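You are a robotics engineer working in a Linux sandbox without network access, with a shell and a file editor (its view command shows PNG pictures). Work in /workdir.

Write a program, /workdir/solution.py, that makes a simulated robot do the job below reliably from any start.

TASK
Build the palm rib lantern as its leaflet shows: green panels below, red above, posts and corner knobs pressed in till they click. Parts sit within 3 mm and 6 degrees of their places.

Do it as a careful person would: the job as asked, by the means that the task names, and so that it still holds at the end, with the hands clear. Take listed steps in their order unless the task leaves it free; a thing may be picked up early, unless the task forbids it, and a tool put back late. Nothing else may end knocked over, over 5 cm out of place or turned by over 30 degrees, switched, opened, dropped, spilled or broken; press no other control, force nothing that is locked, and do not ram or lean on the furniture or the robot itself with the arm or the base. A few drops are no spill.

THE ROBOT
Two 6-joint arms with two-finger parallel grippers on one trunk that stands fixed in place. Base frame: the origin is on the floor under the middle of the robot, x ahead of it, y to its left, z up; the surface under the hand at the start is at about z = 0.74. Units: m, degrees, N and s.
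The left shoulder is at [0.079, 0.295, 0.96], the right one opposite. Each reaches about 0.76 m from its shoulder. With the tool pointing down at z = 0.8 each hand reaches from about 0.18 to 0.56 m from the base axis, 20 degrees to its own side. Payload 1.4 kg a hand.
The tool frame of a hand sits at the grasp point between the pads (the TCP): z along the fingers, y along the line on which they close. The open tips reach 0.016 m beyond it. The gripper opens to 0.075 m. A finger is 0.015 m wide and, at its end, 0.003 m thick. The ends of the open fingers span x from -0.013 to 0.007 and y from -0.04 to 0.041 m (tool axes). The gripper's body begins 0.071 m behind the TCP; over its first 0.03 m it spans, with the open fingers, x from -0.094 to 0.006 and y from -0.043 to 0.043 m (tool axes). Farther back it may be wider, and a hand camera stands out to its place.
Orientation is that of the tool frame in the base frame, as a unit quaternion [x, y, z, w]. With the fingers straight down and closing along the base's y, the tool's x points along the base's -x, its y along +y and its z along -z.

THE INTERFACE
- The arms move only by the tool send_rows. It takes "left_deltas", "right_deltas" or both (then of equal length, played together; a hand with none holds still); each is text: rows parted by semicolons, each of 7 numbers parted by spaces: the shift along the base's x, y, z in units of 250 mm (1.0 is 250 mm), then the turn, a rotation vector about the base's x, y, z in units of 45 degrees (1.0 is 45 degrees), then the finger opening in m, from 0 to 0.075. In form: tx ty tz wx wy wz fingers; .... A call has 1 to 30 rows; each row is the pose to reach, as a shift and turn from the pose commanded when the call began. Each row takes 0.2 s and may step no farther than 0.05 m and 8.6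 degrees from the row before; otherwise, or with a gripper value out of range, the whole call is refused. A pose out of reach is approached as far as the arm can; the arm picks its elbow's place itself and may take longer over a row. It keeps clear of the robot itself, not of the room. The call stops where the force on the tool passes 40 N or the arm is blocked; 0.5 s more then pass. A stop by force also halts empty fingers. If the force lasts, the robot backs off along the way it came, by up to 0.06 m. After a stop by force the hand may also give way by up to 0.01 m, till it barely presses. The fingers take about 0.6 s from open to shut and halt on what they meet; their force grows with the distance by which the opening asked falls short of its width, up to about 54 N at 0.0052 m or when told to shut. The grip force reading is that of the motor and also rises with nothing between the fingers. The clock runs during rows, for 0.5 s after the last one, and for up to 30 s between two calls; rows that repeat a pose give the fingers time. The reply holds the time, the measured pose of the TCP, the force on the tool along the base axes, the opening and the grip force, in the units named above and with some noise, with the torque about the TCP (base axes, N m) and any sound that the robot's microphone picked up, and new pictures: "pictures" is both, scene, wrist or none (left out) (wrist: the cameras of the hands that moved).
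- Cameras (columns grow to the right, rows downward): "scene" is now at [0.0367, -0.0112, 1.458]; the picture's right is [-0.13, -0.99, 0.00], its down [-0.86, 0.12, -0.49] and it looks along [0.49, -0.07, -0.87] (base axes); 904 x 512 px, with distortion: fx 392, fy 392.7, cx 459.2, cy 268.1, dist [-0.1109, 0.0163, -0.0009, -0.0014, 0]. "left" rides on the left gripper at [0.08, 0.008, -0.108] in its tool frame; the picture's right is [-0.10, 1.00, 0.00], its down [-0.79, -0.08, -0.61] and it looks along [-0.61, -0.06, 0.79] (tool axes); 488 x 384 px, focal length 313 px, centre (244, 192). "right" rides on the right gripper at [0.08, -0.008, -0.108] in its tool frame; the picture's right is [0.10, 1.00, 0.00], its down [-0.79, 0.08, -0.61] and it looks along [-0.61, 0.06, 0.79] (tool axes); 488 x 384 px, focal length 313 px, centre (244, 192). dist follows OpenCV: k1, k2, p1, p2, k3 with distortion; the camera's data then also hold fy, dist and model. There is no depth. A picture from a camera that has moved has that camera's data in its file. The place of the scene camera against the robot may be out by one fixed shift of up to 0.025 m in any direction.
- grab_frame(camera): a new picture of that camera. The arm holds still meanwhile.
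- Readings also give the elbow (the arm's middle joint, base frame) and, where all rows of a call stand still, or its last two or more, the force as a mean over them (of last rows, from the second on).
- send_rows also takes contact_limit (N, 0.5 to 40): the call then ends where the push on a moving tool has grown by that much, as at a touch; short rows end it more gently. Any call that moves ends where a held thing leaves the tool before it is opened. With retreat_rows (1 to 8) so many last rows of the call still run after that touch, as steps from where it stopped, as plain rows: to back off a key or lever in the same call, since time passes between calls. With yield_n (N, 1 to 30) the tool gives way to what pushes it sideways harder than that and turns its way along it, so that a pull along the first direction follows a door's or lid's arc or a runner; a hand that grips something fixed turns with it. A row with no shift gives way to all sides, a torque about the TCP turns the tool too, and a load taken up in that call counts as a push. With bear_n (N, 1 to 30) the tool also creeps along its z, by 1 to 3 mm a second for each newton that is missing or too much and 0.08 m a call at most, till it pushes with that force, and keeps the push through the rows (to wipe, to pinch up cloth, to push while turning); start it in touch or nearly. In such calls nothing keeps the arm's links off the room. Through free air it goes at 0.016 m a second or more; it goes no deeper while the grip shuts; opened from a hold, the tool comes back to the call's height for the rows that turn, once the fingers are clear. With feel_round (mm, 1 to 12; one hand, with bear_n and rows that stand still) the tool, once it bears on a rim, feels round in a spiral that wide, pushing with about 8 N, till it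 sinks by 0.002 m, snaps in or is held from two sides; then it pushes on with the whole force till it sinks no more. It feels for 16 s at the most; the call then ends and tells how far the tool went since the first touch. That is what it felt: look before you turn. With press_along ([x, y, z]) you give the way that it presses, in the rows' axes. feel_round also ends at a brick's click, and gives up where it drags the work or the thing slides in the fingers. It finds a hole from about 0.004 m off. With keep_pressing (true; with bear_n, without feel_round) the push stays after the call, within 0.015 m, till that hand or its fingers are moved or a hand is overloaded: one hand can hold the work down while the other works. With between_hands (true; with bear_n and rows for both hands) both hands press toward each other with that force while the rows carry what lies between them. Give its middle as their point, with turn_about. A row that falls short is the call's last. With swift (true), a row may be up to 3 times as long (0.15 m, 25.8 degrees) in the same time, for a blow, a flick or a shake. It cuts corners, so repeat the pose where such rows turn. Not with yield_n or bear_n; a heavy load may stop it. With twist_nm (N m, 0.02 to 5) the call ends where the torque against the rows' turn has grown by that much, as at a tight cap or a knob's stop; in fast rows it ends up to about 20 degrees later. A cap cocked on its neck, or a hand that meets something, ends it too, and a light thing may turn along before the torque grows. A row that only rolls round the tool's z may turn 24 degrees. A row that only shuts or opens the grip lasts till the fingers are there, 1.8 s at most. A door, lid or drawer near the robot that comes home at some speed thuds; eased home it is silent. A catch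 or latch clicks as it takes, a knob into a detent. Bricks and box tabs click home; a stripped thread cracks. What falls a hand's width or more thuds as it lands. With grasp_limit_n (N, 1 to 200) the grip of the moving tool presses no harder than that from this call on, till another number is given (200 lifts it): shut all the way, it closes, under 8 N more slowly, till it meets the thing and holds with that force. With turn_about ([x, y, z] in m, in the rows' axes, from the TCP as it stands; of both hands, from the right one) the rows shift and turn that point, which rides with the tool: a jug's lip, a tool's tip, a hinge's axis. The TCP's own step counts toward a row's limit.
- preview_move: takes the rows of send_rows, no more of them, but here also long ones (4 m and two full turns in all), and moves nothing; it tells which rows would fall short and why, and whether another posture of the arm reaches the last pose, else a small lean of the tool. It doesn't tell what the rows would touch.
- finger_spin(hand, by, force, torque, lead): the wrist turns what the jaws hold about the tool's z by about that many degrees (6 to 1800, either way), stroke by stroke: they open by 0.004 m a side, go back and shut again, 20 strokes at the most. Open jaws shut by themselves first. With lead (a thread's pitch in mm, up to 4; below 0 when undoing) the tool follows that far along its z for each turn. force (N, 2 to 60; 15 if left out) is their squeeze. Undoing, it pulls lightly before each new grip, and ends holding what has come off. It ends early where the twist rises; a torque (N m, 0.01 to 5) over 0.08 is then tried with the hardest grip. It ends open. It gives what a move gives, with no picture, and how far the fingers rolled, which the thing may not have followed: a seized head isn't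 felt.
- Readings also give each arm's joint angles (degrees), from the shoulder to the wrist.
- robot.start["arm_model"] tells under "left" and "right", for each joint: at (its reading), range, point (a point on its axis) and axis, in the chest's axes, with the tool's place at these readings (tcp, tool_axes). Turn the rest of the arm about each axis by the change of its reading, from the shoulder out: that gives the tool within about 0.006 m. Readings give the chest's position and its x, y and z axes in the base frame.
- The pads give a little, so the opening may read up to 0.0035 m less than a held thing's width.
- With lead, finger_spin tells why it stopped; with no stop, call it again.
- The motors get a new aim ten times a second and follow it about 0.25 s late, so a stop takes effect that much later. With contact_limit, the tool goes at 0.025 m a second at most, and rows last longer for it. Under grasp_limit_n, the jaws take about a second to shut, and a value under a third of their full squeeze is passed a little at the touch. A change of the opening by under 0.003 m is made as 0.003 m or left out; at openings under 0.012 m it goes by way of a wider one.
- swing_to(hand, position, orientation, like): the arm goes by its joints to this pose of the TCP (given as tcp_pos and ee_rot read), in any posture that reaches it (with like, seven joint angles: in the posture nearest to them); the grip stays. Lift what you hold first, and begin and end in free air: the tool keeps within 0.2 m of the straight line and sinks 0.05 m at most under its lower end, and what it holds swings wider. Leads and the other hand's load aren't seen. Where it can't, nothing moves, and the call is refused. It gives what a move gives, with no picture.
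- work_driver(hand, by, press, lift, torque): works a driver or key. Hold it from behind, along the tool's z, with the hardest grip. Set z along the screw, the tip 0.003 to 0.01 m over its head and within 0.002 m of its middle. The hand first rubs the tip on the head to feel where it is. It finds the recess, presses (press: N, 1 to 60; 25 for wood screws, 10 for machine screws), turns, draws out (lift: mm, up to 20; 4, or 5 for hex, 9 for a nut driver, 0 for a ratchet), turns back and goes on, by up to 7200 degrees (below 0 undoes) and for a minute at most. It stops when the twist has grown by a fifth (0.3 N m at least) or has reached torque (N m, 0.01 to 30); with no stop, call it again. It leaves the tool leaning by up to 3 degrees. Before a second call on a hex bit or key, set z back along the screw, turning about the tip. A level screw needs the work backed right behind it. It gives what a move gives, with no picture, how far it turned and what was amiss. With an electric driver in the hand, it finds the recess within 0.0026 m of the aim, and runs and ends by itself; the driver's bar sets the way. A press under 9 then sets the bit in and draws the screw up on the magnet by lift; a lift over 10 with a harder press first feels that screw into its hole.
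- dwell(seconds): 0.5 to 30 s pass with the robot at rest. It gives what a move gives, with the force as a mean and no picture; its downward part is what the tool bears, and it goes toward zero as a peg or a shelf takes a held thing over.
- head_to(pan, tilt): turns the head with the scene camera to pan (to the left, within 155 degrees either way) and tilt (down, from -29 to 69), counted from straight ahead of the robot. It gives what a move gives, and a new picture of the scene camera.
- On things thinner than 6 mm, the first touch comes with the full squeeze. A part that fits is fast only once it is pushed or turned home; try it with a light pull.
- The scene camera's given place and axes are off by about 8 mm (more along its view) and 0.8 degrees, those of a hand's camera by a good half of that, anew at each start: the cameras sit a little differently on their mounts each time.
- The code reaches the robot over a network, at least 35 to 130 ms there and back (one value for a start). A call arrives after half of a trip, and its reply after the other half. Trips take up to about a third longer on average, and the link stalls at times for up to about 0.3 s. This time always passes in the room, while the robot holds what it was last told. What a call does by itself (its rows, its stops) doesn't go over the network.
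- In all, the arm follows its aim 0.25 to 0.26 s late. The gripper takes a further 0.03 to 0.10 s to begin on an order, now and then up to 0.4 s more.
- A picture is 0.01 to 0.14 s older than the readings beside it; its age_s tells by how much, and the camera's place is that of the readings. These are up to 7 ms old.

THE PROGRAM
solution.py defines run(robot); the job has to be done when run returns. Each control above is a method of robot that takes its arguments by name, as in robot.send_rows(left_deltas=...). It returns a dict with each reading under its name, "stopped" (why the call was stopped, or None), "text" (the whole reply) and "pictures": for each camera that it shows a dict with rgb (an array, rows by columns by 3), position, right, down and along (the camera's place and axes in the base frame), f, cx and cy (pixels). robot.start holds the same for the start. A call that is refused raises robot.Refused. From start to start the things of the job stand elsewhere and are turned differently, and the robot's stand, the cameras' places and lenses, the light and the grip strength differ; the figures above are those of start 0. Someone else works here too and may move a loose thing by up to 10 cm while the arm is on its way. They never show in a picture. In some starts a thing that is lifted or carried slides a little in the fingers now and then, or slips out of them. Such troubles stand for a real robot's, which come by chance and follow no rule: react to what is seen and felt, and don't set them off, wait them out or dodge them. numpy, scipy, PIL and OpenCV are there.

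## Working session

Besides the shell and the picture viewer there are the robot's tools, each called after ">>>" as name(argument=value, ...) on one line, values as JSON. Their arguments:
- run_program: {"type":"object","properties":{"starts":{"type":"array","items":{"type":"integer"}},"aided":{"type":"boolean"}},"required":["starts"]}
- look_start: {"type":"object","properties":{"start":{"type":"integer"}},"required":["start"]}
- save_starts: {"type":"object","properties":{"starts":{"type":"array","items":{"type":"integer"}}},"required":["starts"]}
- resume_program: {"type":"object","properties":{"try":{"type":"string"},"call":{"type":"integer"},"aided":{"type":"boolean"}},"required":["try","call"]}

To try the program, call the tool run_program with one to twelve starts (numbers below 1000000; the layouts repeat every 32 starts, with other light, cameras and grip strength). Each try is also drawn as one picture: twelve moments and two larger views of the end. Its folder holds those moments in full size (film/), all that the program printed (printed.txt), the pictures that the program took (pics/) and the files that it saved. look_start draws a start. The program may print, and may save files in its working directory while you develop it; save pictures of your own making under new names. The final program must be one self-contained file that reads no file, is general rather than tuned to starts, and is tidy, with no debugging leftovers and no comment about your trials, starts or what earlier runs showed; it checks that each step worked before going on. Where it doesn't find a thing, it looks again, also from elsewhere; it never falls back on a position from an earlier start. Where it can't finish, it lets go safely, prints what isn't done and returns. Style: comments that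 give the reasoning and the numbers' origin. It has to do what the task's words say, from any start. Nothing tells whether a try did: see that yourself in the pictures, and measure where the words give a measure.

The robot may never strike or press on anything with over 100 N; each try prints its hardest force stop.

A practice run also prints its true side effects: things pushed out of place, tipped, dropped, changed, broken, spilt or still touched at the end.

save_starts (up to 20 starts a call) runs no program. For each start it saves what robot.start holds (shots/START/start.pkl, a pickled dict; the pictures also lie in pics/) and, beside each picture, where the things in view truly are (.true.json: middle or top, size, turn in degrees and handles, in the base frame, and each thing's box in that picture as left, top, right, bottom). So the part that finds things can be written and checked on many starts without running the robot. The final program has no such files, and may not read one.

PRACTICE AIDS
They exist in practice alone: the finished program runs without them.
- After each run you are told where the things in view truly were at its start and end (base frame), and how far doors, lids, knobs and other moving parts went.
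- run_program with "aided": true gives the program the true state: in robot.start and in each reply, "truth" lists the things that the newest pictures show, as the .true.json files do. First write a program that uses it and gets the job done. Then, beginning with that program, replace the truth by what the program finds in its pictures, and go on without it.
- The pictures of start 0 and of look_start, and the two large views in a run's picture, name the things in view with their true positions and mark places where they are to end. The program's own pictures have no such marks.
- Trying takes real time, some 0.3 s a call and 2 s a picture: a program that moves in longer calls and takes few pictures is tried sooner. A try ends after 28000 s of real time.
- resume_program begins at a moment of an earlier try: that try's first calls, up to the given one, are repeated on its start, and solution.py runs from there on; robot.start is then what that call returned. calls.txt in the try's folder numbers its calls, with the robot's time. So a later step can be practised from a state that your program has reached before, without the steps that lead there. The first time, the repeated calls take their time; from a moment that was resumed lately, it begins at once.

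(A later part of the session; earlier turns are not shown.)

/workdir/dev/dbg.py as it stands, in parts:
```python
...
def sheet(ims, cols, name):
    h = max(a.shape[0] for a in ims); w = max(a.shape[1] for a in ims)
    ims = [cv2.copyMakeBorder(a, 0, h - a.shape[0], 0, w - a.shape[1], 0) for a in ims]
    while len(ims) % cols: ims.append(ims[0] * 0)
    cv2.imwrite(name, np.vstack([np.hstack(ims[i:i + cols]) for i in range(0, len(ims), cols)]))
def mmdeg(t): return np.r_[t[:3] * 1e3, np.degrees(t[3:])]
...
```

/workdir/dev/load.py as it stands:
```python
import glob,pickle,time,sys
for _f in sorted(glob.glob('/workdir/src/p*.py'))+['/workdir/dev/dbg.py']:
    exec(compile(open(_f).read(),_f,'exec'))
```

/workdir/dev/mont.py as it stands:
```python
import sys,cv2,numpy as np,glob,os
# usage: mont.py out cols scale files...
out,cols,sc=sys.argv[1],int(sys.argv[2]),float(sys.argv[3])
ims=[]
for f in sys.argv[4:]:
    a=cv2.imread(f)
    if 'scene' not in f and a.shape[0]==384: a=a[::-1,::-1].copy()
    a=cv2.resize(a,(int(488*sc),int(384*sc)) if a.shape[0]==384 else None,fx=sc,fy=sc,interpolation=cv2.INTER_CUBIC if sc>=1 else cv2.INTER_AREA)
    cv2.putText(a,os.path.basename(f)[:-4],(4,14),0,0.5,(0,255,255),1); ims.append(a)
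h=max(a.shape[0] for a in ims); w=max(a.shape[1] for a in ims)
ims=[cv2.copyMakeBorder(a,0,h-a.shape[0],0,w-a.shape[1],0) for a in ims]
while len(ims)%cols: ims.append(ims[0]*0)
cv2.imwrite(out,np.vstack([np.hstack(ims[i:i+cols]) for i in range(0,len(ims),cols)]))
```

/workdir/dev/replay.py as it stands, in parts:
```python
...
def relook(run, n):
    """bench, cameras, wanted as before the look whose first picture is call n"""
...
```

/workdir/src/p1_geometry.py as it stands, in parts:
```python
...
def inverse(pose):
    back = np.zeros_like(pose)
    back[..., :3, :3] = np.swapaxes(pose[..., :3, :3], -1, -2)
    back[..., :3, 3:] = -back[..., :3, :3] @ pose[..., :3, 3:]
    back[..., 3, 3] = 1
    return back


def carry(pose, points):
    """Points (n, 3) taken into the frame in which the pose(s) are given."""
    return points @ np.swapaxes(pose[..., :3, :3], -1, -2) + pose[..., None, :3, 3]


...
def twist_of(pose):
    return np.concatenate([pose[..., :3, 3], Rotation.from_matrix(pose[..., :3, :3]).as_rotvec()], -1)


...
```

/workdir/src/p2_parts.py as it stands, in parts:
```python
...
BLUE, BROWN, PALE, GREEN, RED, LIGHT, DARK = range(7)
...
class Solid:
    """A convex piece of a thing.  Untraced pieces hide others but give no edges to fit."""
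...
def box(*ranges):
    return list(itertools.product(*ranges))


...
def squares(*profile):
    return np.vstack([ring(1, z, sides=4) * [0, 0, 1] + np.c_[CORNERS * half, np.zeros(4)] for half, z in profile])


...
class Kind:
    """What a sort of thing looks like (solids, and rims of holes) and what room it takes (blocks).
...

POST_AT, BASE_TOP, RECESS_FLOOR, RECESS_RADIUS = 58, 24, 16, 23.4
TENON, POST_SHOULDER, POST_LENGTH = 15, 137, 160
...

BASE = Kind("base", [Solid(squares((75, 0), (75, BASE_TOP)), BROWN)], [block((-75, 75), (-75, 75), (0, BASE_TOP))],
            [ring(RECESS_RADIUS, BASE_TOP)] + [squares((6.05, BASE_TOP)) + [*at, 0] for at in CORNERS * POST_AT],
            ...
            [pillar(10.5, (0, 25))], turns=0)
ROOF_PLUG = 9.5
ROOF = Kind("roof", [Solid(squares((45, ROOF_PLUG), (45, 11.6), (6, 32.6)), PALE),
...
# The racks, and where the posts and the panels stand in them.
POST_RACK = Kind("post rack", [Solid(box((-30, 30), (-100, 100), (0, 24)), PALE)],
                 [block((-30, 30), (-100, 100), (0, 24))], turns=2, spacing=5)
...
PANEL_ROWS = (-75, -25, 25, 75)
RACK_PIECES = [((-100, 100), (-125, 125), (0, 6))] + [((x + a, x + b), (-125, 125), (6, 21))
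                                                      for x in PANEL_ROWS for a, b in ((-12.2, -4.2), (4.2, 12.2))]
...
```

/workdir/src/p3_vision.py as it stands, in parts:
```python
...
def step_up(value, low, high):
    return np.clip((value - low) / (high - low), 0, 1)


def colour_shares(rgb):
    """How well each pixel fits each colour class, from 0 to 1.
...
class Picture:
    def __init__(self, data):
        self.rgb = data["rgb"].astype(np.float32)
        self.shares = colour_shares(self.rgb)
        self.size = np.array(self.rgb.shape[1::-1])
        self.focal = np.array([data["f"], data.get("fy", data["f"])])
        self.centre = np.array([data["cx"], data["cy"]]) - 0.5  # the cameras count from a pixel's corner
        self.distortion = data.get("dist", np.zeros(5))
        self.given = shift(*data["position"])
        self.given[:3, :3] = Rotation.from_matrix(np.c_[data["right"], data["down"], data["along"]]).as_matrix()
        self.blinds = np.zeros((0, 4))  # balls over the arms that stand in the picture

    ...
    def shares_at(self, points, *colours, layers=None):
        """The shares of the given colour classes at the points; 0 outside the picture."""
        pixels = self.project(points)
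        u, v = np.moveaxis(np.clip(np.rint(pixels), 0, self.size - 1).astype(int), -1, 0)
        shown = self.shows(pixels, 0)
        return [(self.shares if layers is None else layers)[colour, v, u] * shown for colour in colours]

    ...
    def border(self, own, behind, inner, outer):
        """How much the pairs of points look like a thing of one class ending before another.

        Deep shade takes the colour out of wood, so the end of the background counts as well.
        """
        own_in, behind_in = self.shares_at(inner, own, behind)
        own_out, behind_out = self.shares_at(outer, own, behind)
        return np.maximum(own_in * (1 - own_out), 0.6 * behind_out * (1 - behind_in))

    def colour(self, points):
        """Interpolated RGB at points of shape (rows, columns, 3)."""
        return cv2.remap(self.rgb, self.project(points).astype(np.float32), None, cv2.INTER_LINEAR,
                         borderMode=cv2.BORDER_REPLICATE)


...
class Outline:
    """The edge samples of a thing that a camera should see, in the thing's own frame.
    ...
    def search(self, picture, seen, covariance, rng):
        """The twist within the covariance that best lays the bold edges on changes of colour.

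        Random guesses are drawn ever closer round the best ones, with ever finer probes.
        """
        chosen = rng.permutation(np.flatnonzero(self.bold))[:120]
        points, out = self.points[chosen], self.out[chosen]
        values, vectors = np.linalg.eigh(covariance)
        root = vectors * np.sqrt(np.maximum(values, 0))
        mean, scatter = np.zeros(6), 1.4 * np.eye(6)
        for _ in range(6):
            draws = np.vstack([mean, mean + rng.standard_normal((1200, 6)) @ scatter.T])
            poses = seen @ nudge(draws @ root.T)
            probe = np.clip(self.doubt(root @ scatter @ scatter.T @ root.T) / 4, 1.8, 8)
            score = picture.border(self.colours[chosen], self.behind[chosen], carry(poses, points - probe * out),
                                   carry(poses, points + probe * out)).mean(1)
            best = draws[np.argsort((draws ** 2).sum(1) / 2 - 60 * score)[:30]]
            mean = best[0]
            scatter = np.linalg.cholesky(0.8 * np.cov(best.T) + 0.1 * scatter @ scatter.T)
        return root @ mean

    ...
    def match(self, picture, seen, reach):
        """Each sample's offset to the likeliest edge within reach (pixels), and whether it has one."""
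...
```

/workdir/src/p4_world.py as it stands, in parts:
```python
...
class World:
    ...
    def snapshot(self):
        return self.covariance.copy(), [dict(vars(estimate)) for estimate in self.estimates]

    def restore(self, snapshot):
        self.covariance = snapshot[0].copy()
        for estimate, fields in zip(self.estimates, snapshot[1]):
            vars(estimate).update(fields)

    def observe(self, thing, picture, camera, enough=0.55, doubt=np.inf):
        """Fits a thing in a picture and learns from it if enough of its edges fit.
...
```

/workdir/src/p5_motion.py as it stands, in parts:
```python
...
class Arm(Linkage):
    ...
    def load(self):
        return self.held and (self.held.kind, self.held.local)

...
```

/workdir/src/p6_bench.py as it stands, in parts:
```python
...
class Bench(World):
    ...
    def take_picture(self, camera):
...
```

```bash
cd /workdir; export OMP_NUM_THREADS=1 OPENBLAS_NUM_THREADS=1; python3 - <<'E'
import re
def sub(f,a,b):
    s=open(f).read(); assert s.count(a)==1,(f,a,s.count(a)); open(f,'w').write(s.replace(a,b))
f='src/p2_parts.py'
sub(f,'BASE = Kind("base", [Solid(squares((75, 0), (75, BASE_TOP)), BROWN)]','BASE = Kind("base", [Solid(squares((75, CLOTH), (75, BASE_TOP)), BROWN)]')
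sub(f,'POST_AT, BASE_TOP,','CLOTH = 0.7  # what stands on the table is seen from this height on\nPOST_AT, BASE_TOP,')
sub(f,'[Solid(box((-30, 30), (-100, 100), (0, 24)), PALE)]','[Solid(box((-30, 30), (-100, 100), (CLOTH, 24)), PALE)]')
sub(f,'[((-100, 100), (-125, 125), (0, 6))]','[((-100, 100), (-125, 125), (CLOTH, 6))]')
sub(f,'ROOF_PLUG = 9.5','ROOF_PLUG = 8')
f='src/p3_vision.py'
sub(f,'''        self.shares = colour_shares(self.rgb)
''','''        self.shares = colour_shares(self.rgb)
        self.light = np.log(cv2.GaussianBlur(self.rgb.mean(2), (0, 0), 0.6) + 20)[None]
''')
sub(f,'''        Deep shade takes the colour out of wood, so the end of the background counts as well.
        """
        own_in, behind_in = self.shares_at(inner, own, behind)
        own_out, behind_out = self.shares_at(outer, own, behind)
        return np.maximum(own_in * (1 - own_out), 0.6 * behind_out * (1 - behind_in))
''','''        Deep shade and a grazing view take the colour out of wood, so the end of the background
        counts as much as the end of the thing's colour; both together count most.
        """
        own_in, behind_in = self.shares_at(inner, own, behind)
        own_out, behind_out = self.shares_at(outer, own, behind)
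        ends, begins = own_in * (1 - own_out), behind_out * (1 - behind_in)
        return 0.65 * (ends + begins) - 0.3 * ends * begins

    def contrast(self, inner, outer):
        """How much the pairs of points differ in brightness, from 0 to 1."""
        one, other = (self.shares_at(points, 0, layers=self.light)[0] for points in (inner, outer))
        return step_up(np.abs(one - other), 0.05, 0.5) * (one * other > 0)
''')
sub(f,'''        """The twist within the covariance that best lays the bold edges on changes of colour.
''','''        """The twist within the covariance that best lays the edges on changes of colour or brightness.
''')
sub(f,'''        chosen = rng.permutation(np.flatnonzero(self.bold))[:120]
        points, out = self.points[chosen], self.out[chosen]
''','''        bold, faint = (rng.permutation(np.flatnonzero(self.bold == flag))[:count] for flag, count in ((True, 100), (False, 50)))
        weight = min(0.6 * self.pixels[~self.bold].sum() / self.pixels[self.bold].sum(), 0.5) / max(len(faint), 1)
''')
sub(f,'''            score = picture.border(self.colours[chosen], self.behind[chosen], carry(poses, points - probe * out),
                                   carry(poses, points + probe * out)).mean(1)
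''','''            across_bold, across_faint = ([carry(poses, self.points[chosen] + side * probe * self.out[chosen])
                                          for side in (-1, 1)] for chosen in (bold, faint))
            score = picture.border(self.colours[bold], self.behind[bold], *across_bold).mean(1)
            score += weight * picture.contrast(*across_faint).sum(1)
''')
E
cat > /tmp/t1.py <<'E'
exec(open('/workdir/dev/replay.py').read())
for run,ns in (('028_start0',[7,9,11,13,15,25,27,29]),('028_start2',[7,9,11,29,31])):
  for n in ns:
    try: b,cams,w=relook(run,n)
    except FileNotFoundError: continue
    c=cams[0]; pic=b.take_picture(c); t=w[0]; S0=inverse(c.pose)@t.pose
    for k in range(4):
        s=b.snapshot(); t0=time.time(); sh=b.observe(t,pic,c); t0=time.time()-t0
        S=inverse(c.pose)@t.pose; o=Outline(t,b.things,pic,c.pose); off,f=o.match(pic,S,2)
        print(run,n,t.kind.name,'%.2f all %.2f'%(sh,np.average(f&(abs(off)<1.2),weights=o.pixels)),mmdeg(twist_of(inverse(S0)@S)),'%.2fs'%t0); b.restore(s)
E
python3 /tmp/t1.py
```

```text
028_start0 7 base 0.99 all 0.97 [ 2.03  0.52 15.84 -0.43 -4.49 -0.07] 0.16s
028_start0 7 base 0.99 all 0.97 [ 2.03  0.52 15.84 -0.43 -4.49 -0.07] 0.16s
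028_start0 7 base 0.99 all 0.97 [ 2.03  0.53 15.84 -0.43 -4.49 -0.08] 0.16s
028_start0 7 base 0.99 all 0.97 [ 2.03  0.53 15.84 -0.43 -4.49 -0.07] 0.16s
028_start0 13 base 0.99 all 0.97 [ 0.18 -0.95  0.01 -0.12 -0.21 -0.13] 0.15s
028_start0 13 base 0.99 all 0.97 [ 0.19 -0.95  0.01 -0.12 -0.21 -0.13] 0.15s
028_start0 13 base 0.99 all 0.97 [ 0.17 -0.95  0.01 -0.12 -0.2  -0.13] 0.15s
028_start0 13 base 0.99 all 0.97 [ 0.18 -0.95  0.01 -0.12 -0.21 -0.13] 0.14s
028_start0 15 post rack 0.99 all 0.99 [ 1.42  0.45  0.87  0.03 -0.23  0.08] 0.02s
028_start0 15 post rack 0.99 all 0.99 [ 1.42  0.45  0.87  0.03 -0.23  0.08] 0.02s
028_start0 15 post rack 0.99 all 0.99 [ 1.42  0.45  0.87  0.03 -0.23  0.08] 0.02s
028_start0 15 post rack 0.99 all 0.99 [ 1.42  0.45  0.87  0.03 -0.23  0.08] 0.02s
028_start0 25 base 1.00 all 0.98 [  6.87  -4.47 -16.86   1.44   1.35   1.36] 0.15s
028_start0 25 base 1.00 all 0.98 [  6.87  -4.47 -16.87   1.44   1.35   1.36] 0.15s
028_start0 25 base 1.00 all 0.98 [  6.88  -4.47 -16.87   1.44   1.35   1.36] 0.14s
028_start0 25 base 1.00 all 0.98 [  6.87  -4.47 -16.86   1.44   1.36   1.36] 0.15s
028_start0 27 panel rack 0.96 all 0.96 [-3.7  -2.77  2.51 -0.29  0.54 -0.18] 0.13s
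028_start0 27 panel rack 0.96 all 0.95 [-3.72 -2.8   2.57 -0.28  0.51 -0.16] 0.13s
028_start0 27 panel rack 0.96 all 0.95 [-3.72 -2.82  2.54 -0.3   0.5  -0.16] 0.13s
028_start0 27 panel rack 0.96 all 0.95 [-3.71 -2.79  2.53 -0.28  0.53 -0.17] 0.13s
028_start0 29 base 1.00 all 1.00 [ 2.03 -0.75 -1.16 -0.    0.01 -0.01] 0.13s
028_start0 29 base 1.00 all 1.00 [ 2.03 -0.75 -1.16 -0.    0.01 -0.01] 0.13s
028_start0 29 base 1.00 all 1.00 [ 2.03 -0.75 -1.16 -0.    0.01 -0.01] 0.14s
028_start0 29 base 1.00 all 1.00 [ 2.03 -0.75 -1.16 -0.    0.01 -0.01] 0.13s
028_start2 7 base 0.99 all 1.00 [ -6.6  -21.11  -7.9   -1.43   2.59   0.37] 0.15s
028_start2 7 base 0.99 all 1.00 [ -6.61 -21.11  -7.89  -1.44   2.6    0.37] 0.15s
028_start2 7 base 0.99 all 1.00 [ -6.6  -21.11  -7.89  -1.43   2.6    0.37] 0.15s
028_start2 7 base 0.99 all 1.00 [ -6.6  -21.11  -7.9   -1.43   2.59   0.37] 0.16s
028_start2 9 post rack 0.98 all 0.96 [-4.06 -5.93 -4.5   0.28  0.78 -0.3 ] 0.13s
028_start2 9 post rack 0.98 all 0.97 [-4.06 -5.93 -4.5   0.28  0.78 -0.3 ] 0.14s
028_start2 9 post rack 0.98 all 0.98 [-4.06 -5.93 -4.5   0.28  0.78 -0.3 ] 0.14s
028_start2 9 post rack 0.98 all 0.96 [-4.06 -5.93 -4.5   0.28  0.78 -0.3 ] 0.13s
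028_start2 11 top frame 1.00 all 1.00 [ 2.5  -4.5   4.62  0.41 -0.31  0.11] 0.15s
028_start2 11 top frame 1.00 all 1.00 [ 2.49 -4.5   4.62  0.41 -0.3   0.11] 0.15s
028_start2 11 top frame 1.00 all 1.00 [ 2.49 -4.5   4.62  0.41 -0.3   0.11] 0.15s
028_start2 11 top frame 1.00 all 1.00 [ 2.5  -4.5   4.62  0.41 -0.31  0.11] 0.15s
028_start2 29 base 0.99 all 0.97 [ -6.99 -11.92   1.21  -0.76  -0.55  -0.68] 0.15s
028_start2 29 base 0.99 all 0.97 [ -6.99 -11.93   1.21  -0.76  -0.55  -0.68] 0.15s
028_start2 29 base 0.99 all 0.97 [ -6.99 -11.93   1.21  -0.76  -0.55  -0.67] 0.15s
028_start2 29 base 0.99 all 0.97 [ -6.98 -11.93   1.21  -0.76  -0.55  -0.68] 0.15s
028_start2 31 panel rack 0.96 all 0.97 [-1.3  -3.63 12.97 -0.64 -0.48  0.39] 0.13s
028_start2 31 panel rack 0.97 all 0.97 [-1.31 -3.63 12.98 -0.62 -0.47  0.4 ] 0.14s
028_start2 31 panel rack 0.96 all 0.97 [-1.24 -3.68 12.92 -0.62 -0.53  0.42] 0.13s
028_start2 31 panel rack 0.96 all 0.97 [-1.3  -3.63 12.97 -0.63 -0.46  0.39] 0.13s
```

```bash
cd /workdir; cat dev/dry.py dev/dryall.sh; ls /tmp/top*.png | wc -l; ls /tmp/*.txt /tmp/*.log 2>/dev/null | head; python3 dev/mont.py /tmp/m.png 3 0.65 /tmp/top5.png /tmp/top6.png /tmp/top10.png /tmp/top14.png /tmp/top16.png /tmp/top29.png
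```

```text
# offline dry run of the plans on saved layouts: dry.py n...
exec(open('/workdir/dev/replay.py').read())
def offline(n):
    path='/tmp/lay%d.pkl'%n; o=pickle.load(open(glob.glob('/workdir/runs/00[89]_start%d/log.pkl'%n)[0],'rb'))[-1][4]
    class R: start=pickle.load(open('/workdir/shots/%d/start.pkl'%n,'rb')); Refused=Exception
    b=Job(Spy(R)); b.call=lambda name,**k:{'pictures':{'scene':o['pictures']['scene']}}
    for a in b.arms: a.read=a.reading_for(a.PARKED); a.correct(np.zeros(30)); a.read_pose=a.command=tool_pose(a.sign,a.read)
    b.survey(); b.base,=b.of_kind(BASE)
    tr=[t for t in o['truth'] if t['name']=='lantern base'][0]; d=shift(*(np.array(tr['centre'][:2])-b.base.pose[:2,3]))
    for t in b.parts:
        if t.parent is None and t not in b.lost: t.local=d@t.local
    b.head.error=inverse(b.head.given)@d@b.head.pose; b.fence(b.overview)
    b.steps=leaflet_steps(b.base); return b
def tell(p): return '%s%s:%.1f/%d%s'%(p.part.kind.name[:3],p.arm.side[0].upper(),p.cost,round(np.degrees(np.arccos(-p.grip[2,2]))),'/d%d'%round(p.drop*1e3) if p.drop else '')+('' if p.goal.parent else '>%d,%d'%tuple(p.goal.pose[:2,3]*1e3))
def fake(b,p):
    p.part.put(p.seat.parent,p.seat.local,np.zeros(6))
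    if p.goal.parent: b.fitted[p.goal]=p.part
if __name__=='__main__':
  for n in map(int,sys.argv[1:]):
    b=offline(n); out=[]; t0=time.time()
    try:
        spot=b.work_spot()
        for k in range(8):
            p=b.next_for_base(spot)
            if not p: break
            out.append(tell(p)); fake(b,p)
        for kind,seats in b.steps:
            for k in range(8):
                free=[s for s in seats if s not in b.fitted]
                if not free or not [t for t in b.of_kind(kind) if t not in b.lost and t not in b.fitted.values()]: break
                try: p=b.next_for(kind,free)
                except Trouble as e: out.append('!!%s %s'%(e,[(t.pose[:2,3]*1e3).round().tolist() for t in b.of_kind(kind) if t not in b.lost and t not in b.fitted.values()])); break
                out.append(tell(p)); fake(b,p)
    except Trouble as e: out.append('!!%s'%e)
    topview(b,'/tmp/top%d.png'%n); print(n,'%.0fs'%(time.time()-t0),*out,flush=True)
#!/bin/bash
cd /workdir; export OMP_NUM_THREADS=1 OPENBLAS_NUM_THREADS=1
python3 dev/dry.py 0 1 2 3 4 5 6 7 > /tmp/d1.txt 2>&1 &
python3 dev/dry.py 8 9 10 11 14 16 28 29 > /tmp/d2.txt 2>&1; wait; cat /tmp/d1.txt /tmp/d2.txt
16
/tmp/d1.txt
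/tmp/d2.txt
```

View /tmp/m.png

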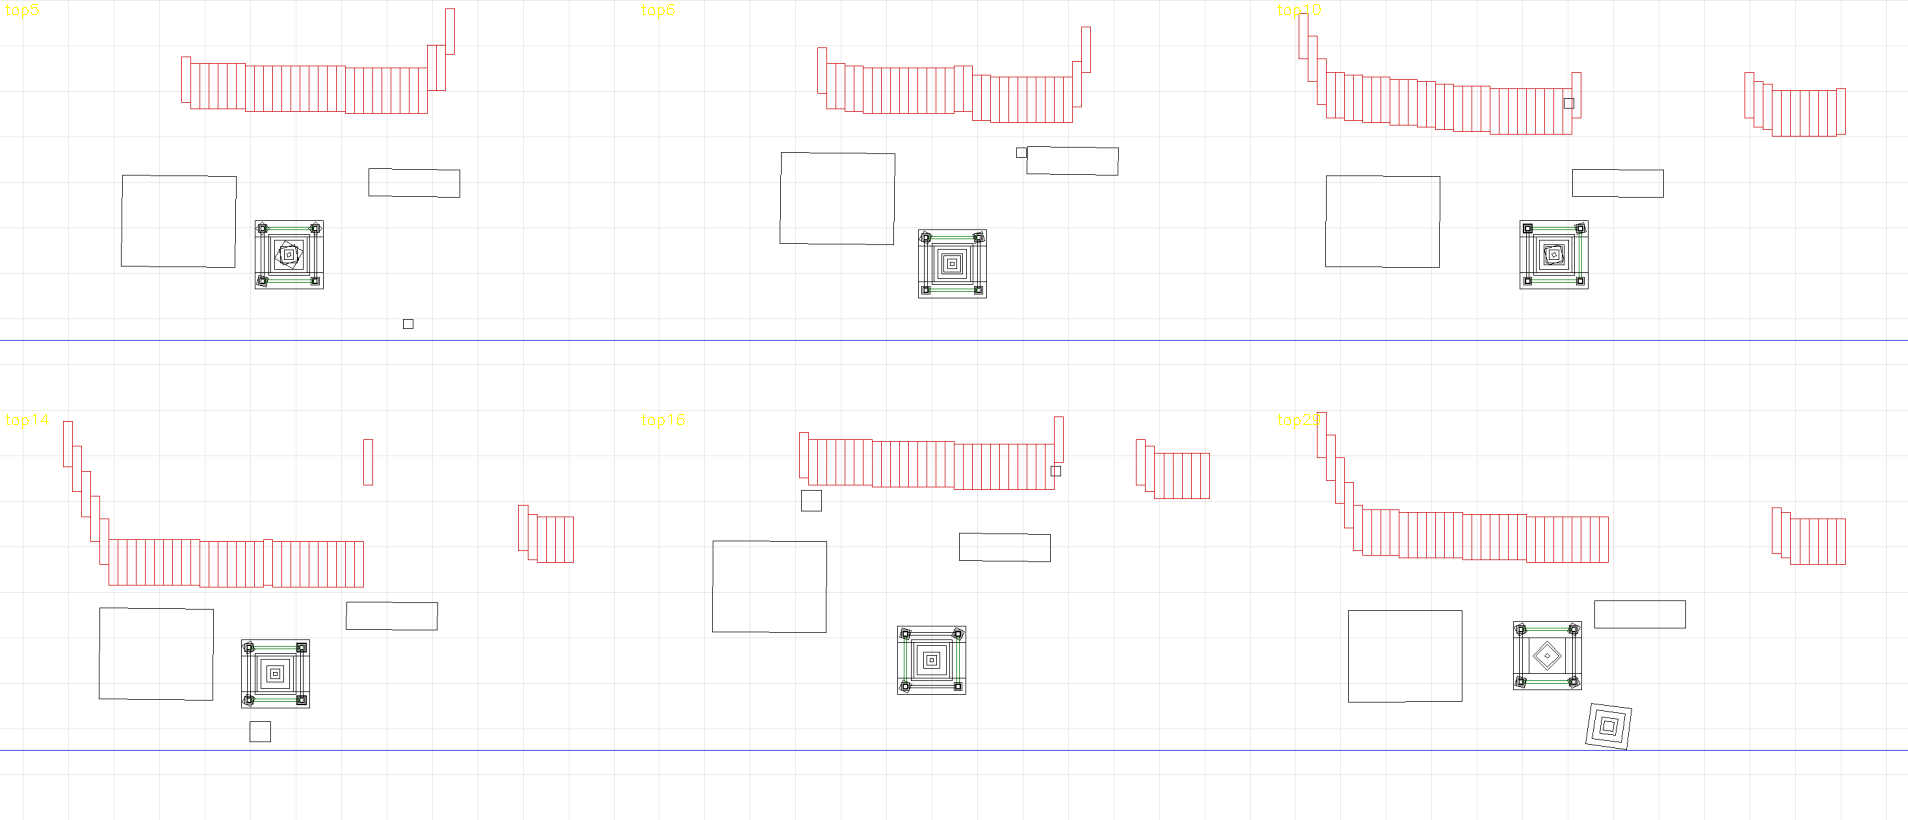

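```bash
cd /workdir; export OMP_NUM_THREADS=1 OPENBLAS_NUM_THREADS=1; cat /tmp/d1.txt /tmp/d2.txt | cut -c1-420; cat > /tmp/t1.py <<'E'
exec(open('/workdir/dev/replay.py').read())
ims=[]
for n in (5,6,10,14,16,29):
    o=pickle.load(open(glob.glob('/workdir/runs/00[89]_start%d/log.pkl'%n)[0],'rb'))[-1][4]
    ims.append(o['pictures']['scene']['rgb'][...,::-1].copy())
sheet(ims,2,'/tmp/m.png')
E
python3 /tmp/t1.py
```

```text
0 5s rooR:0.2/10>479,-540 basL:0.2/10>340,0 cupL:0.1/10 canL:0.0/10 posR:0.6/20 posR:0.2/15 posR:0.4/15 posR:1.0/20 greL:1.7/25/d8 greL:1.5/20/d8 greL:2.7/25/d8 greL:1.9/25/d8 redL:1.3/25 redL:1.2/20 redL:1.6/25 redL:2.5/20 topR:1.0/5 knoL:0.4/15 knoR:0.1/15 knoL:0.1/10 knoR:4.3/40 rooR:0.3/15
1 6s rooR:0.1/15>519,-540 knoL:0.0/10>279,140 basL:0.3/10>340,0 cupL:2.5/35/d3 canL:1.0/25 posR:0.6/20 posR:0.5/20 posR:0.2/15 posR:0.2/15 greL:1.9/25/d8 greL:1.4/20/d8 greL:2.1/25/d8 greL:2.3/20/d8 redL:1.4/25 redL:0.9/20 redL:1.7/25 redL:2.2/20 topR:1.1/5 knoR:0.4/20 knoR:0.8/10 knoR:1.7/30 knoR:1.4/25 rooR:0.3/15
2 3s knoR:0.0/10>399,-379 basL:0.4/15>350,0 cupL:0.1/10 canR:0.7/10 posR:1.2/25 posR:0.9/25 posR:1.7/30 posR:2.9/35 greL:1.9/25/d8 greL:1.5/20/d8 greL:3.8/25/d8 greL:2.7/20/d8 redL:1.9/25 redL:0.9/20 redL:2.0/30 redL:2.8/20 topR:1.1/5 knoR:0.4/20 knoR:0.1/15 knoR:6.3/45 rooR:0.4/15
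3 7s rooR:0.1/10>559,-299 canL:0.0/10>339,220 knoL:0.0/10>339,300 knoL:0.0/10>299,440 basL:0.2/10>350,0 cupL:1.6/30/d3 canL:0.0/10 posR:1.1/25 posR:1.7/30 posR:2.8/30 posR:4.3/40 greL:1.8/25/d8 greL:1.4/20/d8 greL:3.7/25/d8 greL:2.7/20/d8 redL:1.6/25 redL:0.8/20 redL:1.6/30 redL:2.6/20 topR:1.0/5 knoL:0.1/15 knoL:0.4/20 knoR:2.4/20 knoL:2.7/35 rooR:0.4/15
4 7s rooR:0.0/15>399,-540 knoR:0.0/10>299,-159 knoR:0.0/10>479,-79 knoL:0.0/10>419,220 basL:0.3/15>350,0 cupL:0.1/10 canL:0.0/10 posR:1.1/25 posR:1.7/30 posR:2.6/30 posR:4.0/35 greL:1.8/25/d8 greL:1.4/20/d8 greL:3.7/25/d8 greL:2.8/25/d8 redL:1.6/25 redL:0.8/20 redL:1.6/30 redL:2.6/20 topR:1.0/5 knoL:0.1/15 knoR:0.2/10 knoL:0.1/15 rooR:0.4/15
5 31s rooR:0.0/10>479,-540 basL:0.3/10>340,15 cupL:0.4/10 canR:0.0/10 posR:0.5/15 posR:0.2/15 posR:0.2/15 posR:0.2/15 greL:1.7/25/d8 greL:1.3/20/d8 greL:2.2/25/d8 greL:1.5/20/d8 redR:0.8/30 redL:0.9/20 redL:1.6/25 redL:1.0/20 topR:1.2/5 knoR:0.4/20 knoR:0.1/15 knoL:6.6/45 !!no knob can be reached [[188.0, -247.0]] rooR:0.4/15
6 33s rooR:0.2/10>479,-560 canL:0.0/10>299,160 cupR:0.0/10>419,-179 basR:0.5/10>320,-45 cupR:0.1/10 canL:0.0/10 posR:0.5/20 posR:0.4/20 posR:0.4/15 posR:0.3/15 greL:1.6/25/d8 greL:1.3/20/d8 greL:4.6/25/d8 greL:2.8/20/d8 redL:1.1/25 redL:1.5/25 redL:3.2/30 redL:1.0/20 topR:0.9/5 knoR:0.1/15 knoL:2.1/25 !!no knob can be reached [[565.0, -197.0]] rooR:0.3/15
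7 3s basR:0.3/10>340,-30 cupR:0.1/10 canR:0.0/10 posR:0.3/15 posR:0.2/15 posR:0.2/15 posR:0.2/15 greL:1.8/25/d8 greL:1.2/20/d8 greL:3.8/25/d8 greL:1.4/20/d8 redR:0.7/25 redL:0.8/20 redL:2.8/30 redL:1.0/20 topR:0.9/5 knoL:0.4/15 knoR:0.1/10 knoR:0.5/20 rooR:0.3/15
8 4s knoL:0.0/10>299,160 basL:0.3/10>350,0 cupL:0.1/10 canL:8.3/55 posR:1.1/25 posR:0.9/25 posR:0.8/20 posR:1.9/30 greL:2.1/25/d8 greL:1.3/20/d8 greL:3.5/25/d8 greL:2.9/20/d8 redL:1.6/25 redL:0.9/20 redL:2.8/25 redL:2.5/20 topR:1.0/5 knoL:0.2/10 knoR:0.1/15 knoR:0.1/15 knoR:5.2/45 rooR:0.4/15
9 5s rooR:0.1/10>399,-459 basL:0.4/10>310,-15 cupL:0.1/10 canL:0.0/10 posR:0.5/20 posR:0.5/20 posR:0.3/15 posR:0.3/15 greL:1.6/25/d8 greL:1.4/20/d8 greL:2.7/25/d8 greL:2.2/20/d8 redL:1.2/25 redL:1.0/20 redL:1.9/30 redL:1.8/20 topR:0.8/5 knoL:0.2/10 knoR:0.1/10 knoR:0.8/5 rooR:0.2/15
10 13s rooR:0.1/10>379,-439 knoL:0.0/10>319,200 basL:0.2/15>340,30 cupL:0.1/10 canL:0.2/10 posR:0.6/20 posR:0.5/15 posR:0.2/15 posR:0.2/15 greL:1.5/25/d8 greL:1.4/20/d8 greL:1.8/25/d8 greL:1.1/20/d8 redL:1.4/25 redL:1.0/20 redL:1.0/25 redL:0.7/20 topR:1.4/5 knoL:0.1/10 knoR:1.5/10 !!no knob can be reached [[672.0, -3.0]] rooR:0.4/15
11 4s rooR:0.1/10>499,-459 basL:0.4/10>340,-30 cupR:0.1/10 canL:0.0/10 posR:0.6/20 posR:0.4/20 posR:0.2/15 posR:0.3/15 greL:2.1/25/d8 greL:1.4/20/d8 greL:3.5/30/d24 greL:2.3/20/d8 redL:1.6/25 redL:1.0/20 redL:2.2/30 redL:2.2/20 topR:0.9/5 knoL:0.3/15 knoR:0.1/10 knoL:1.0/25 rooR:0.2/15
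14 81s knoR:0.0/10>479,-379 basR:0.3/10>320,45 !!no cup can be reached [[193.0, 78.0]] canL:4.4/10 posR:0.5/20 posR:0.2/10 posR:1.7/30 posR:1.5/20 greL:1.7/20/d8 greL:1.3/20/d8 greL:1.6/20/d8 greL:3.5/20/d8 redL:1.3/25 redL:0.9/20 redL:1.2/20 redL:2.8/15 topR:1.3/5 knoL:0.5/20 knoR:0.1/15 knoR:0.1/15 knoR:6.8/40 rooL:1.9/20
16 6s canR:0.0/10>319,-159 knoR:0.0/10>339,-299 knoL:0.0/10>299,440 basL:0.2/10>350,0 !!no cup can be reached [[701.0, 265.0]] canR:0.0/10 posR:1.1/25 posR:1.0/25 posR:1.7/30 posR:2.5/30 greL:1.9/25/d8 greL:1.6/20/d8 greL:3.5/25/d8 greL:2.9/20/d8 redL:1.5/25 redL:1.1/20 redL:2.0/30 redL:3.1/15 topR:1.0/5 knoR:0.4/20 knoL:0.4/20 knoL:2.6/35 !!no knob can be reached [[766.0, -272.0]] rooL:0.4/15
28 6s rooR:0.1/10>379,-520 cupL:0.0/10>299,440 knoL:0.0/15>399,200 knoL:0.0/10>339,300 knoL:1.4/25>399,200 knoL:0.0/10>299,360 basL:0.2/15>350,15 cupL:0.0/10 canL:0.0/10 posR:1.3/25 posR:1.7/30 posR:2.7/35 posR:4.2/40 greL:1.7/25/d8 greL:1.4/20/d8 greL:3.4/25/d8 greL:2.6/20/d8 redL:1.6/25 redL:0.8/20 redL:1.5/25 redL:2.6/20 topR:1.3/5 knoL:0.1/15 knoR:0.2/15 knoR:0.4/20 knoL:0.1/15 rooR:0.5/15
29 43s basL:0.3/10>360,45 cupL:1.7/30/d3 canL:1.2/5 posR:1.3/25 posR:0.3/10 posR:0.2/15 posR:0.2/10 greL:2.0/25/d8 greL:1.0/20/d8 greL:2.0/20/d8 greL:1.5/20/d8 redL:1.5/25 redL:1.0/20 redL:1.0/25 redL:1.2/15 topR:1.8/10 knoL:0.1/15 knoR:0.3/15 knoL:3.6/5 knoR:4.1/40 !!no roof can be reached [[205.0, -90.0]]
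```

View /tmp/m.png

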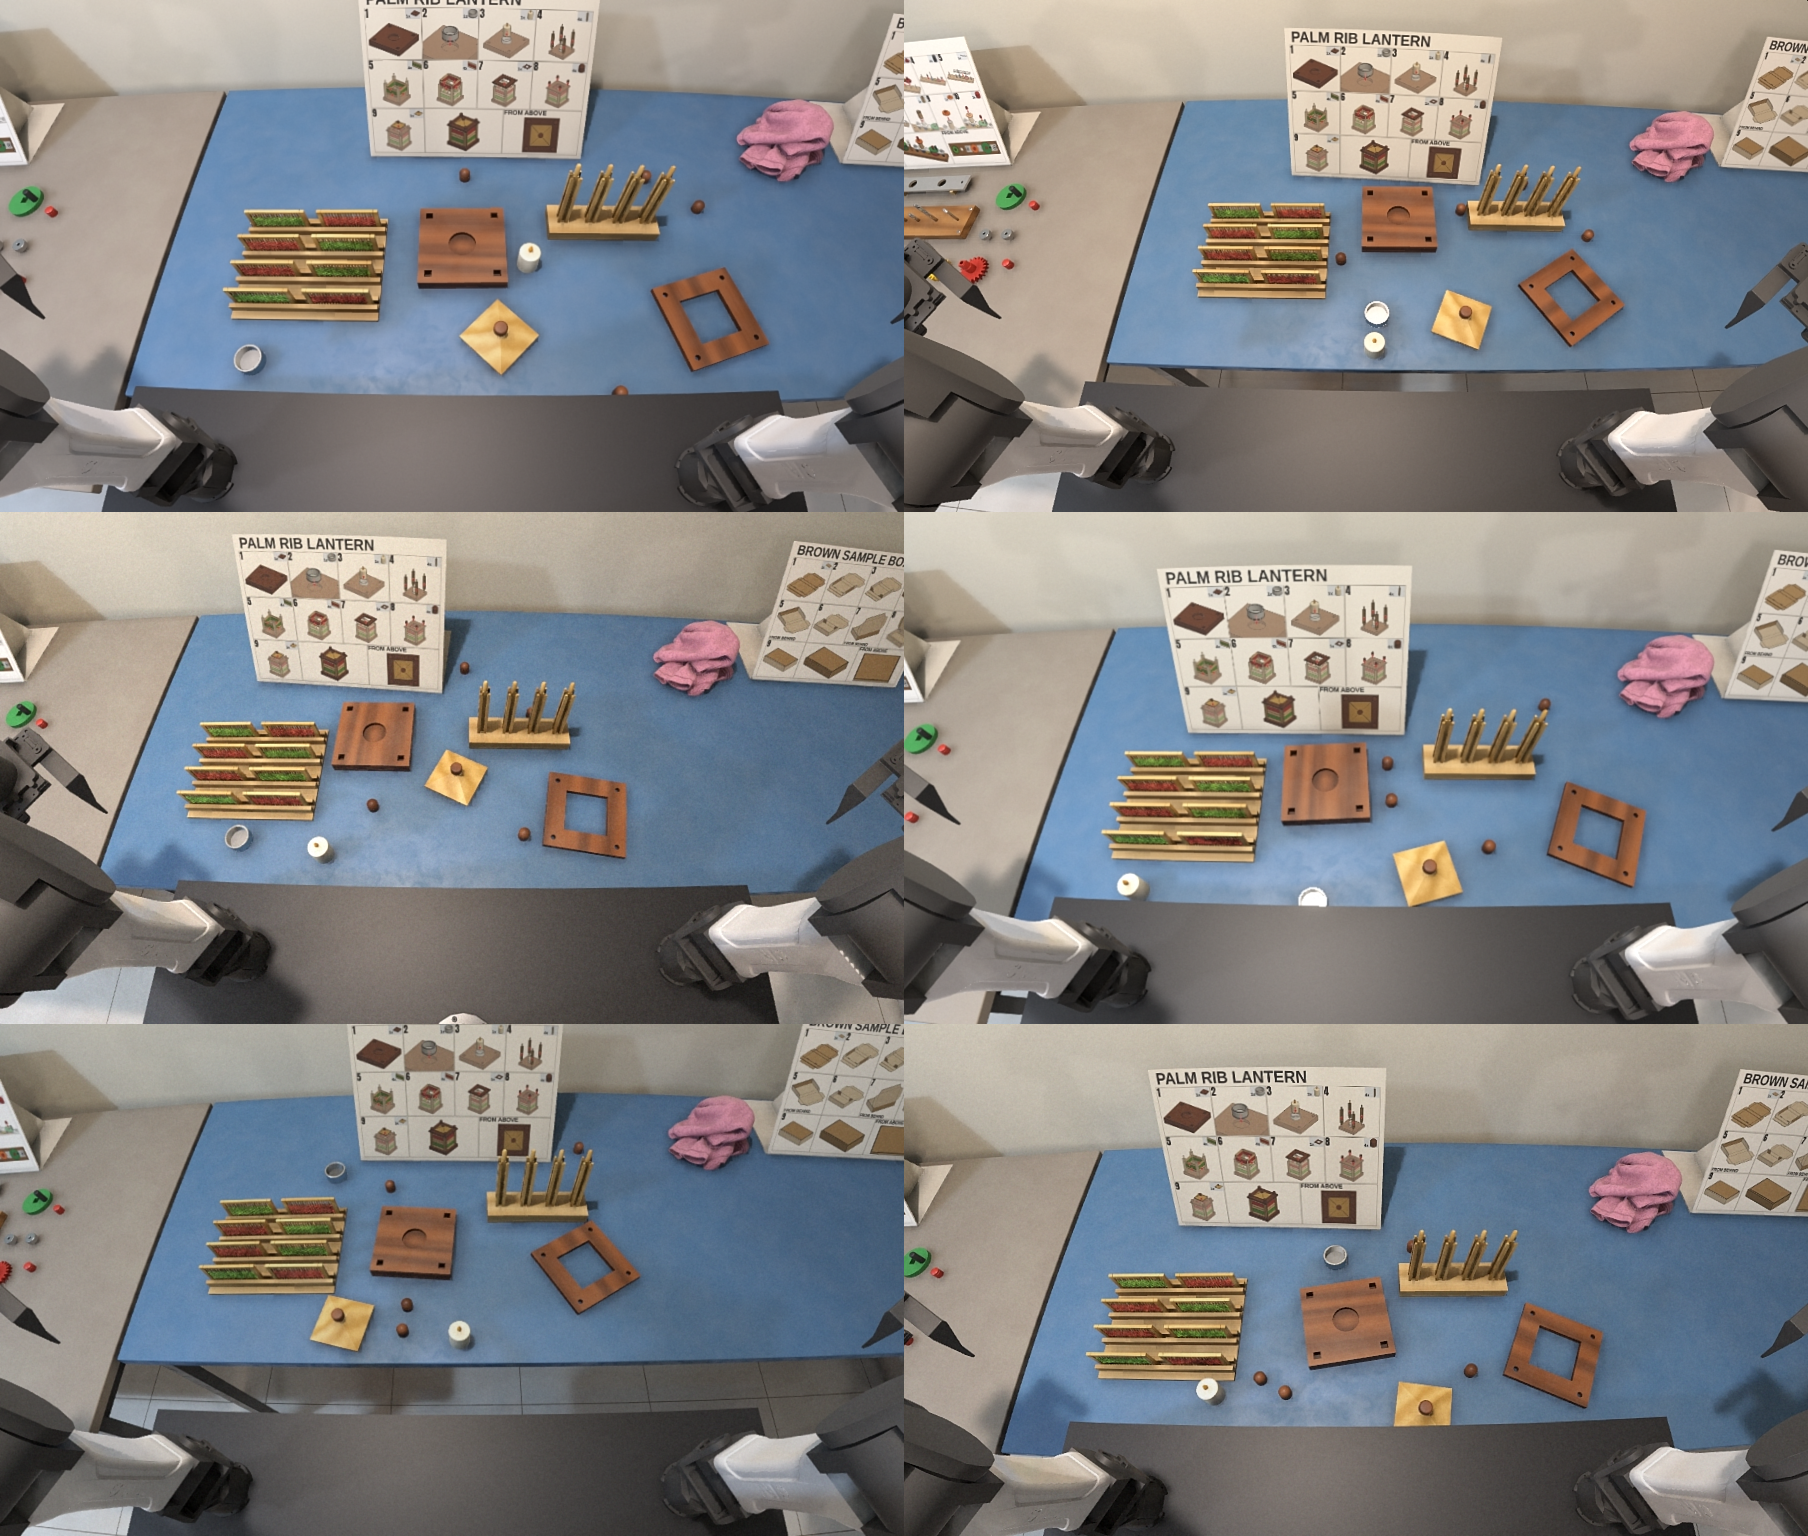

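```bash
cd /workdir; export OMP_NUM_THREADS=1 OPENBLAS_NUM_THREADS=1; cat > /tmp/t1.py <<'E'
import json,glob,numpy as np
for n in range(32):
    T={}
    for f in glob.glob('/workdir/shots/%d/pics/*.true.json'%n):
        d=json.load(open(f)); d=d if isinstance(d,list) else d.get('things',d)
        for t in d:
            c=t.get('centre') or t.get('middle'); T[(t['name'],round(c[0],2),round(c[1],2))]=c
    out=[]
    for (name,_,_),c in T.items():
        r=np.hypot(c[0]-.06,abs(c[1])-.3)
        if 'panel' in name or 'post' in name: continue
        if r>.6 or c[0]<.25: out.append('%s(%d,%d r%d)'%(name.split()[-1],c[0]*1e3,c[1]*1e3,r*1e3))
    print(n,sum('knob' in k[0] for k in T),*out)
E
python3 /tmp/t1.py; python3 -m cProfile -s tottime dev/dry.py 3 | head -32 | cut -c1-170
```

```text
0 1
1 1 cup(600,-4 r615)
2 1
3 1
4 1
5 1 cup(237,328 r179)
6 1
7 1
8 1 candle(636,-77 r617) knob(655,-8 r662)
9 1
10 1 candle(247,249 r193)
11 1
12 1 candle(217,-43 r301)
13 1 cup(242,144 r239)
14 1 cup(192,76 r260) candle(206,368 r161) roof(243,-106 r266)
15 1 cup(249,-250 r195)
16 1 cup(701,265 r641)
17 1
18 1
19 1
20 1
21 1 candle(239,273 r181)
22 1 cup(238,270 r180) candle(230,179 r208)
23 1
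24 1
25 1 cup(231,165 r217) candle(229,21 r326)
26 1 cup(213,380 r172) candle(214,229 r169)
27 1
28 1
29 1 candle(235,262 r179) roof(204,-89 r255)
30 1
31 1
3 8s rooR:0.1/10>559,-299 canL:0.0/10>339,220 knoL:0.0/10>339,300 knoL:0.0/10>299,440 basL:0.2/10>350,0 cupL:1.6/30/d3 canL:0.0/10 posR:1.1/25 posR:1.7/30 posR:2.9/30 pos
         12907960 function calls (12877547 primitive calls) in 24.985 seconds

   Ordered by: internal time

   ncalls  tottime  percall  cumtime  percall filename:lineno(function)
   594326    5.989    0.000    5.989    0.000 {method 'reduce' of 'numpy.ufunc' objects}
    22686    2.148    0.000    2.539    0.000 p3_vision.py:45(project)
    19235    1.372    0.000    4.167    0.000 p5_motion.py:10(block_gaps)
    80510    1.203    0.000    1.309    0.000 p1_geometry.py:57(carry)
     2006    0.996    0.000    4.781    0.002 p3_vision.py:98(first_hits)
   216510    0.835    0.000    3.031    0.000 _linalg.py:2623(norm)
     8170    0.833    0.000    5.183    0.001 p3_vision.py:59(shares_at)
    57195    0.654    0.000    0.654    0.000 _methods.py:98(_clip)
       17    0.613    0.036    1.181    0.069 p2_parts.py:79(__init__)
     2006    0.570    0.000    1.377    0.001 p3_vision.py:122(behind_balls)
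    26935    0.534    0.000    1.304    0.000 numeric.py:1556(cross)
      518    0.514    0.001    5.353    0.010 p5_motion.py:64(gaps)
    54307    0.498    0.000    0.697    0.000 _index_tricks_impl.py:344(__getitem__)
    10176    0.478    0.000    1.712    0.000 p3_vision.py:56(shows)
     5841    0.430    0.000    0.834    0.000 p3_vision.py:264(<genexpr>)
   198170    0.330    0.000    0.516    0.000 numeric.py:1420(normalize_axis_tuple)
    86672    0.292    0.000    0.430    0.000 p2_parts.py:26(contains)
    56943    0.281    0.000    0.321    0.000 shape_base.py:380(stack)
    98993    0.226    0.000    0.843    0.000 numeric.py:1482(moveaxis)
    39932    0.223    0.000    0.366    0.000 p1_geometry.py:49(inverse)
   392080    0.222    0.000    0.222    0.000 {built-in method numpy.array}
     2006    0.206    0.000    7.236    0.004 p3_vision.py:146(__init__)
    24240    0.204    0.000    0.228    0.000 p1_geometry.py:36(turn)
      621    0.166    0.000    0.287    0.000 p1_geometry.py:148(joints_for)
    96777    0.158    0.000    0.158    0.000 {method 'astype' of 'numpy.ndarray' objects}
       11    0.156    0.014   11.200    1.018 p3_vision.py:239(propose)
```

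```bash
cd /workdir; grep -n -B8 -A6 Trouble runs/028_start0/printed.txt | cut -c1-200; grep '==' runs/028_start0/printed.txt; sed -n '60,100p' runs/028_start0/calls.txt
```

```text
63-     hold #131 F [2.6, -1.7, 0.6] op 34.9 gf 21.8
64-  look #132 left right | candle [0.97, 0.95] [-0.2  0.1  0.3 -0.1 -0.1  0. ] | base [1.0, 1.0] [ 0.2 -0.3  0.2 -0.  -0.   0.1]
65-     lower #138 to 13.0 push 0.0 circle 0 -> [-1.26 -0.51 11.98 -0.14  0.04 -0.24] F [2.2, -2.3, -0.2] op 34.9 gf 21.3
66-     lower #139 to 3.0 push 0.0 circle 0 -> [ 0.71 -0.17  3.63 -0.28 -0.06 -0.15] F [0.3, 0.3, -0.3] op 34.9 gf 21.5
67-     lower #140 to 0.0 push 0.0 circle 0 -> [-0.07 -0.96  0.51 -0.05 -0.09 -0.13] F [-3.1, 3.6, 0.4] op 34.9 gf 21.3
68-     lower #141 to 0.0 push 2.5 circle 0 -> [-0.16 -0.99  0.32 -0.05 -0.09 -0.13] F [-2.7, 2.2, 0.2] op 34.9 gf 21.0
69-  look #145 left right | base [0.99, 1.0] [-0.9 -0.7 -0.   0.   0.  -0.2] | candle [0.99, 0.84] [-0.2 -1.5  0.8  0.1 -0.  -0.1]
70-   done, off seat [ 0.5  -0.58  0.89  0.1  -0.09  0.05]
71:Trouble: no clear way for the left arm.
72-== #155 t=434 real=348 post right cost 0.6 pitch 20 drop 0 from 541,-91 to 410,-52
73-  look #157 right | post [0.91] [-0.3  0.3 -0.1  0.  -0.   0.2]
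74-  look #159 right | post [0.8, 0.84] [-0.7 -0.1 -0.5  0.1  0.1 -0.1]
75-  look #161 right | post [0.8] [-0.7  0.7 -0.1  0.1  0.1 -0.2]
76-     hold #163 F [-1.86, -1.08, -0.31] op 17.3 gf 54.0
77-     hold #164 F [-3.6, -2.44, -1.19] op 17.3 gf 54.3
--
384-   done, off seat [-0.06 -0.25  0.56  0.13  0.01  0.06]
385-== #764 t=2293 real=2142 roof right cost 0.6 pitch 15 drop 0 from 519,-518 to 350,4
386-  look #766 right | roof [0.93] [ 1.   0.1  1.2  0.2  0.  -0.1]
387-  look #768 right | roof [0.92] [ 0.1 -0.7  0.3 -0.1  0.  -0.1]
388-  look #770 right | roof [0.89] [ 0.3 -0.1  0.1  0.   0.1 -0.1]
389-     hold #773 F [-1.53, 0.73, 0.14] op 20.5 gf 54.3
390-     hold #774 F [2.33, -1.15, -1.52] op 20.5 gf 54.2
391-     hold #776 F [-0.45, 0.29, -0.22] op 20.5 gf 53.7
392:Trouble: no clear way for the left arm.
393-     hold #777 F [-3.07, -3.51, -3.09] op 20.5 gf 54.0
394-== #778 t=2333 real=2173 roof right cost 0.5 pitch 15 drop 0 from 349,6 to 350,4
395-     hold #779 F [2.48, 3.0, 0.68] op 20.5 gf 53.7
396-     hold #780 F [1.3, 1.8, 0.13] op 20.5 gf 53.6
397-  look #781 right left | roof [0.76, 0.72, 0.76, 0.72] [ 0.  -0.3  0.6  0.3 -0.2  0. ] | base [None, 1.0] [-0.2  0.1 -0.   0.   0.   0. ]
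398-     hold #783 F [0.7, 0.3, -0.7] op 20.5 gf 53.8
== #41 t=130 real=103 roof right cost 0.2 pitch 10 drop 0 from 374,-54 to 519,-520
== #69 t=215 real=173 base left cost 0.2 pitch 10 drop 0 from 531,64 to 340,0
== #85 t=250 real=200 cup left cost 0.1 pitch 10 drop 0 from 290,234 to 350,4
== #117 t=336 real=269 candle left cost 0.0 pitch 10 drop 0 from 282,158 to 350,4
== #155 t=434 real=348 post right cost 0.6 pitch 20 drop 0 from 541,-91 to 410,-52
== #193 t=548 real=461 post right cost 0.6 pitch 20 drop 0 from 540,-141 to 407,63
== #228 t=644 real=554 post right cost 0.4 pitch 15 drop 0 from 539,-192 to 294,-55
== #263 t=747 real=650 post right cost 0.2 pitch 15 drop 0 from 538,-241 to 291,60
== #299 t=846 real=760 green panel left cost 2.0 pitch 25 drop 8 from 384,415 to 408,4
== #336 t=970 real=869 green panel left cost 2.8 pitch 25 drop 8 from 432,286 to 352,-54
== #373 t=1089 real=984 green panel left cost 1.6 pitch 20 drop 8 from 482,286 to 349,61
== #406 t=1196 real=1084 green panel left cost 2.0 pitch 25 drop 8 from 534,413 to 292,2
== #445 t=1327 real=1204 red panel left cost 1.5 pitch 25 drop 0 from 433,414 to 408,5
== #482 t=1445 real=1307 red panel left cost 1.7 pitch 30 drop 0 from 484,413 to 352,-54
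== #519 t=1568 real=1414 red panel left cost 1.1 pitch 20 drop 0 from 382,287 to 349,61
== #554 t=1672 real=1505 red panel left cost 2.4 pitch 20 drop 0 from 532,285 to 293,2
== #592 t=1797 real=1621 top frame right cost 1.3 pitch 5 drop 0 from 402,-390 to 350,3
== #628 t=1904 real=1713 knob right cost 0.1 pitch 15 drop 0 from 313,-151 to 410,-52
== #661 t=1998 real=1826 knob left cost 0.1 pitch 15 drop 0 from 250,-148 to 407,63
== #696 t=2109 real=1935 knob right cost 0.1 pitch 10 drop 0 from 442,-255 to 294,-55
== #729 t=2198 real=2038 knob right cost 6.5 pitch 40 drop 0 from 651,-150 to 291,60
== #764 t=2293 real=2142 roof right cost 0.6 pitch 15 drop 0 from 519,-518 to 350,4
== #778 t=2333 real=2173 roof right cost 0.5 pitch 15 drop 0 from 349,6 to 350,4
60 194.5 s send_rows
61 200.9 s send_rows
62 203.9 s send_rows
63 206.5 s send_rows
64 207.9 s send_rows
65 209.1 s send_rows
66 211.0 s send_rows
67 211.1 s grab_frame
68 215.4 s send_rows
69 215.4 s grab_frame
70 221.1 s send_rows
71 221.2 s grab_frame
72 223.6 s send_rows
73 223.6 s grab_frame
74 225.5 s send_rows
75 225.6 s grab_frame
76 232.1 s send_rows
77 233.8 s send_rows
78 239.8 s send_rows
79 241.0 s send_rows
80 242.2 s send_rows
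81 244.2 s send_rows
82 244.3 s grab_frame
83 249.7 s send_rows
84 249.8 s grab_frame
85 250.1 s grab_frame
86 254.3 s send_rows
87 254.4 s grab_frame
88 256.8 s send_rows
89 256.9 s grab_frame
90 258.7 s send_rows
91 258.8 s grab_frame
92 265.4 s send_rows
93 271.7 s send_rows
94 274.3 s send_rows
95 276.5 s send_rows
96 282.1 s send_rows
97 288.6 s send_rows
98 288.7 s grab_frame
99 288.8 s grab_frame
100 290.7 s send_rows
```

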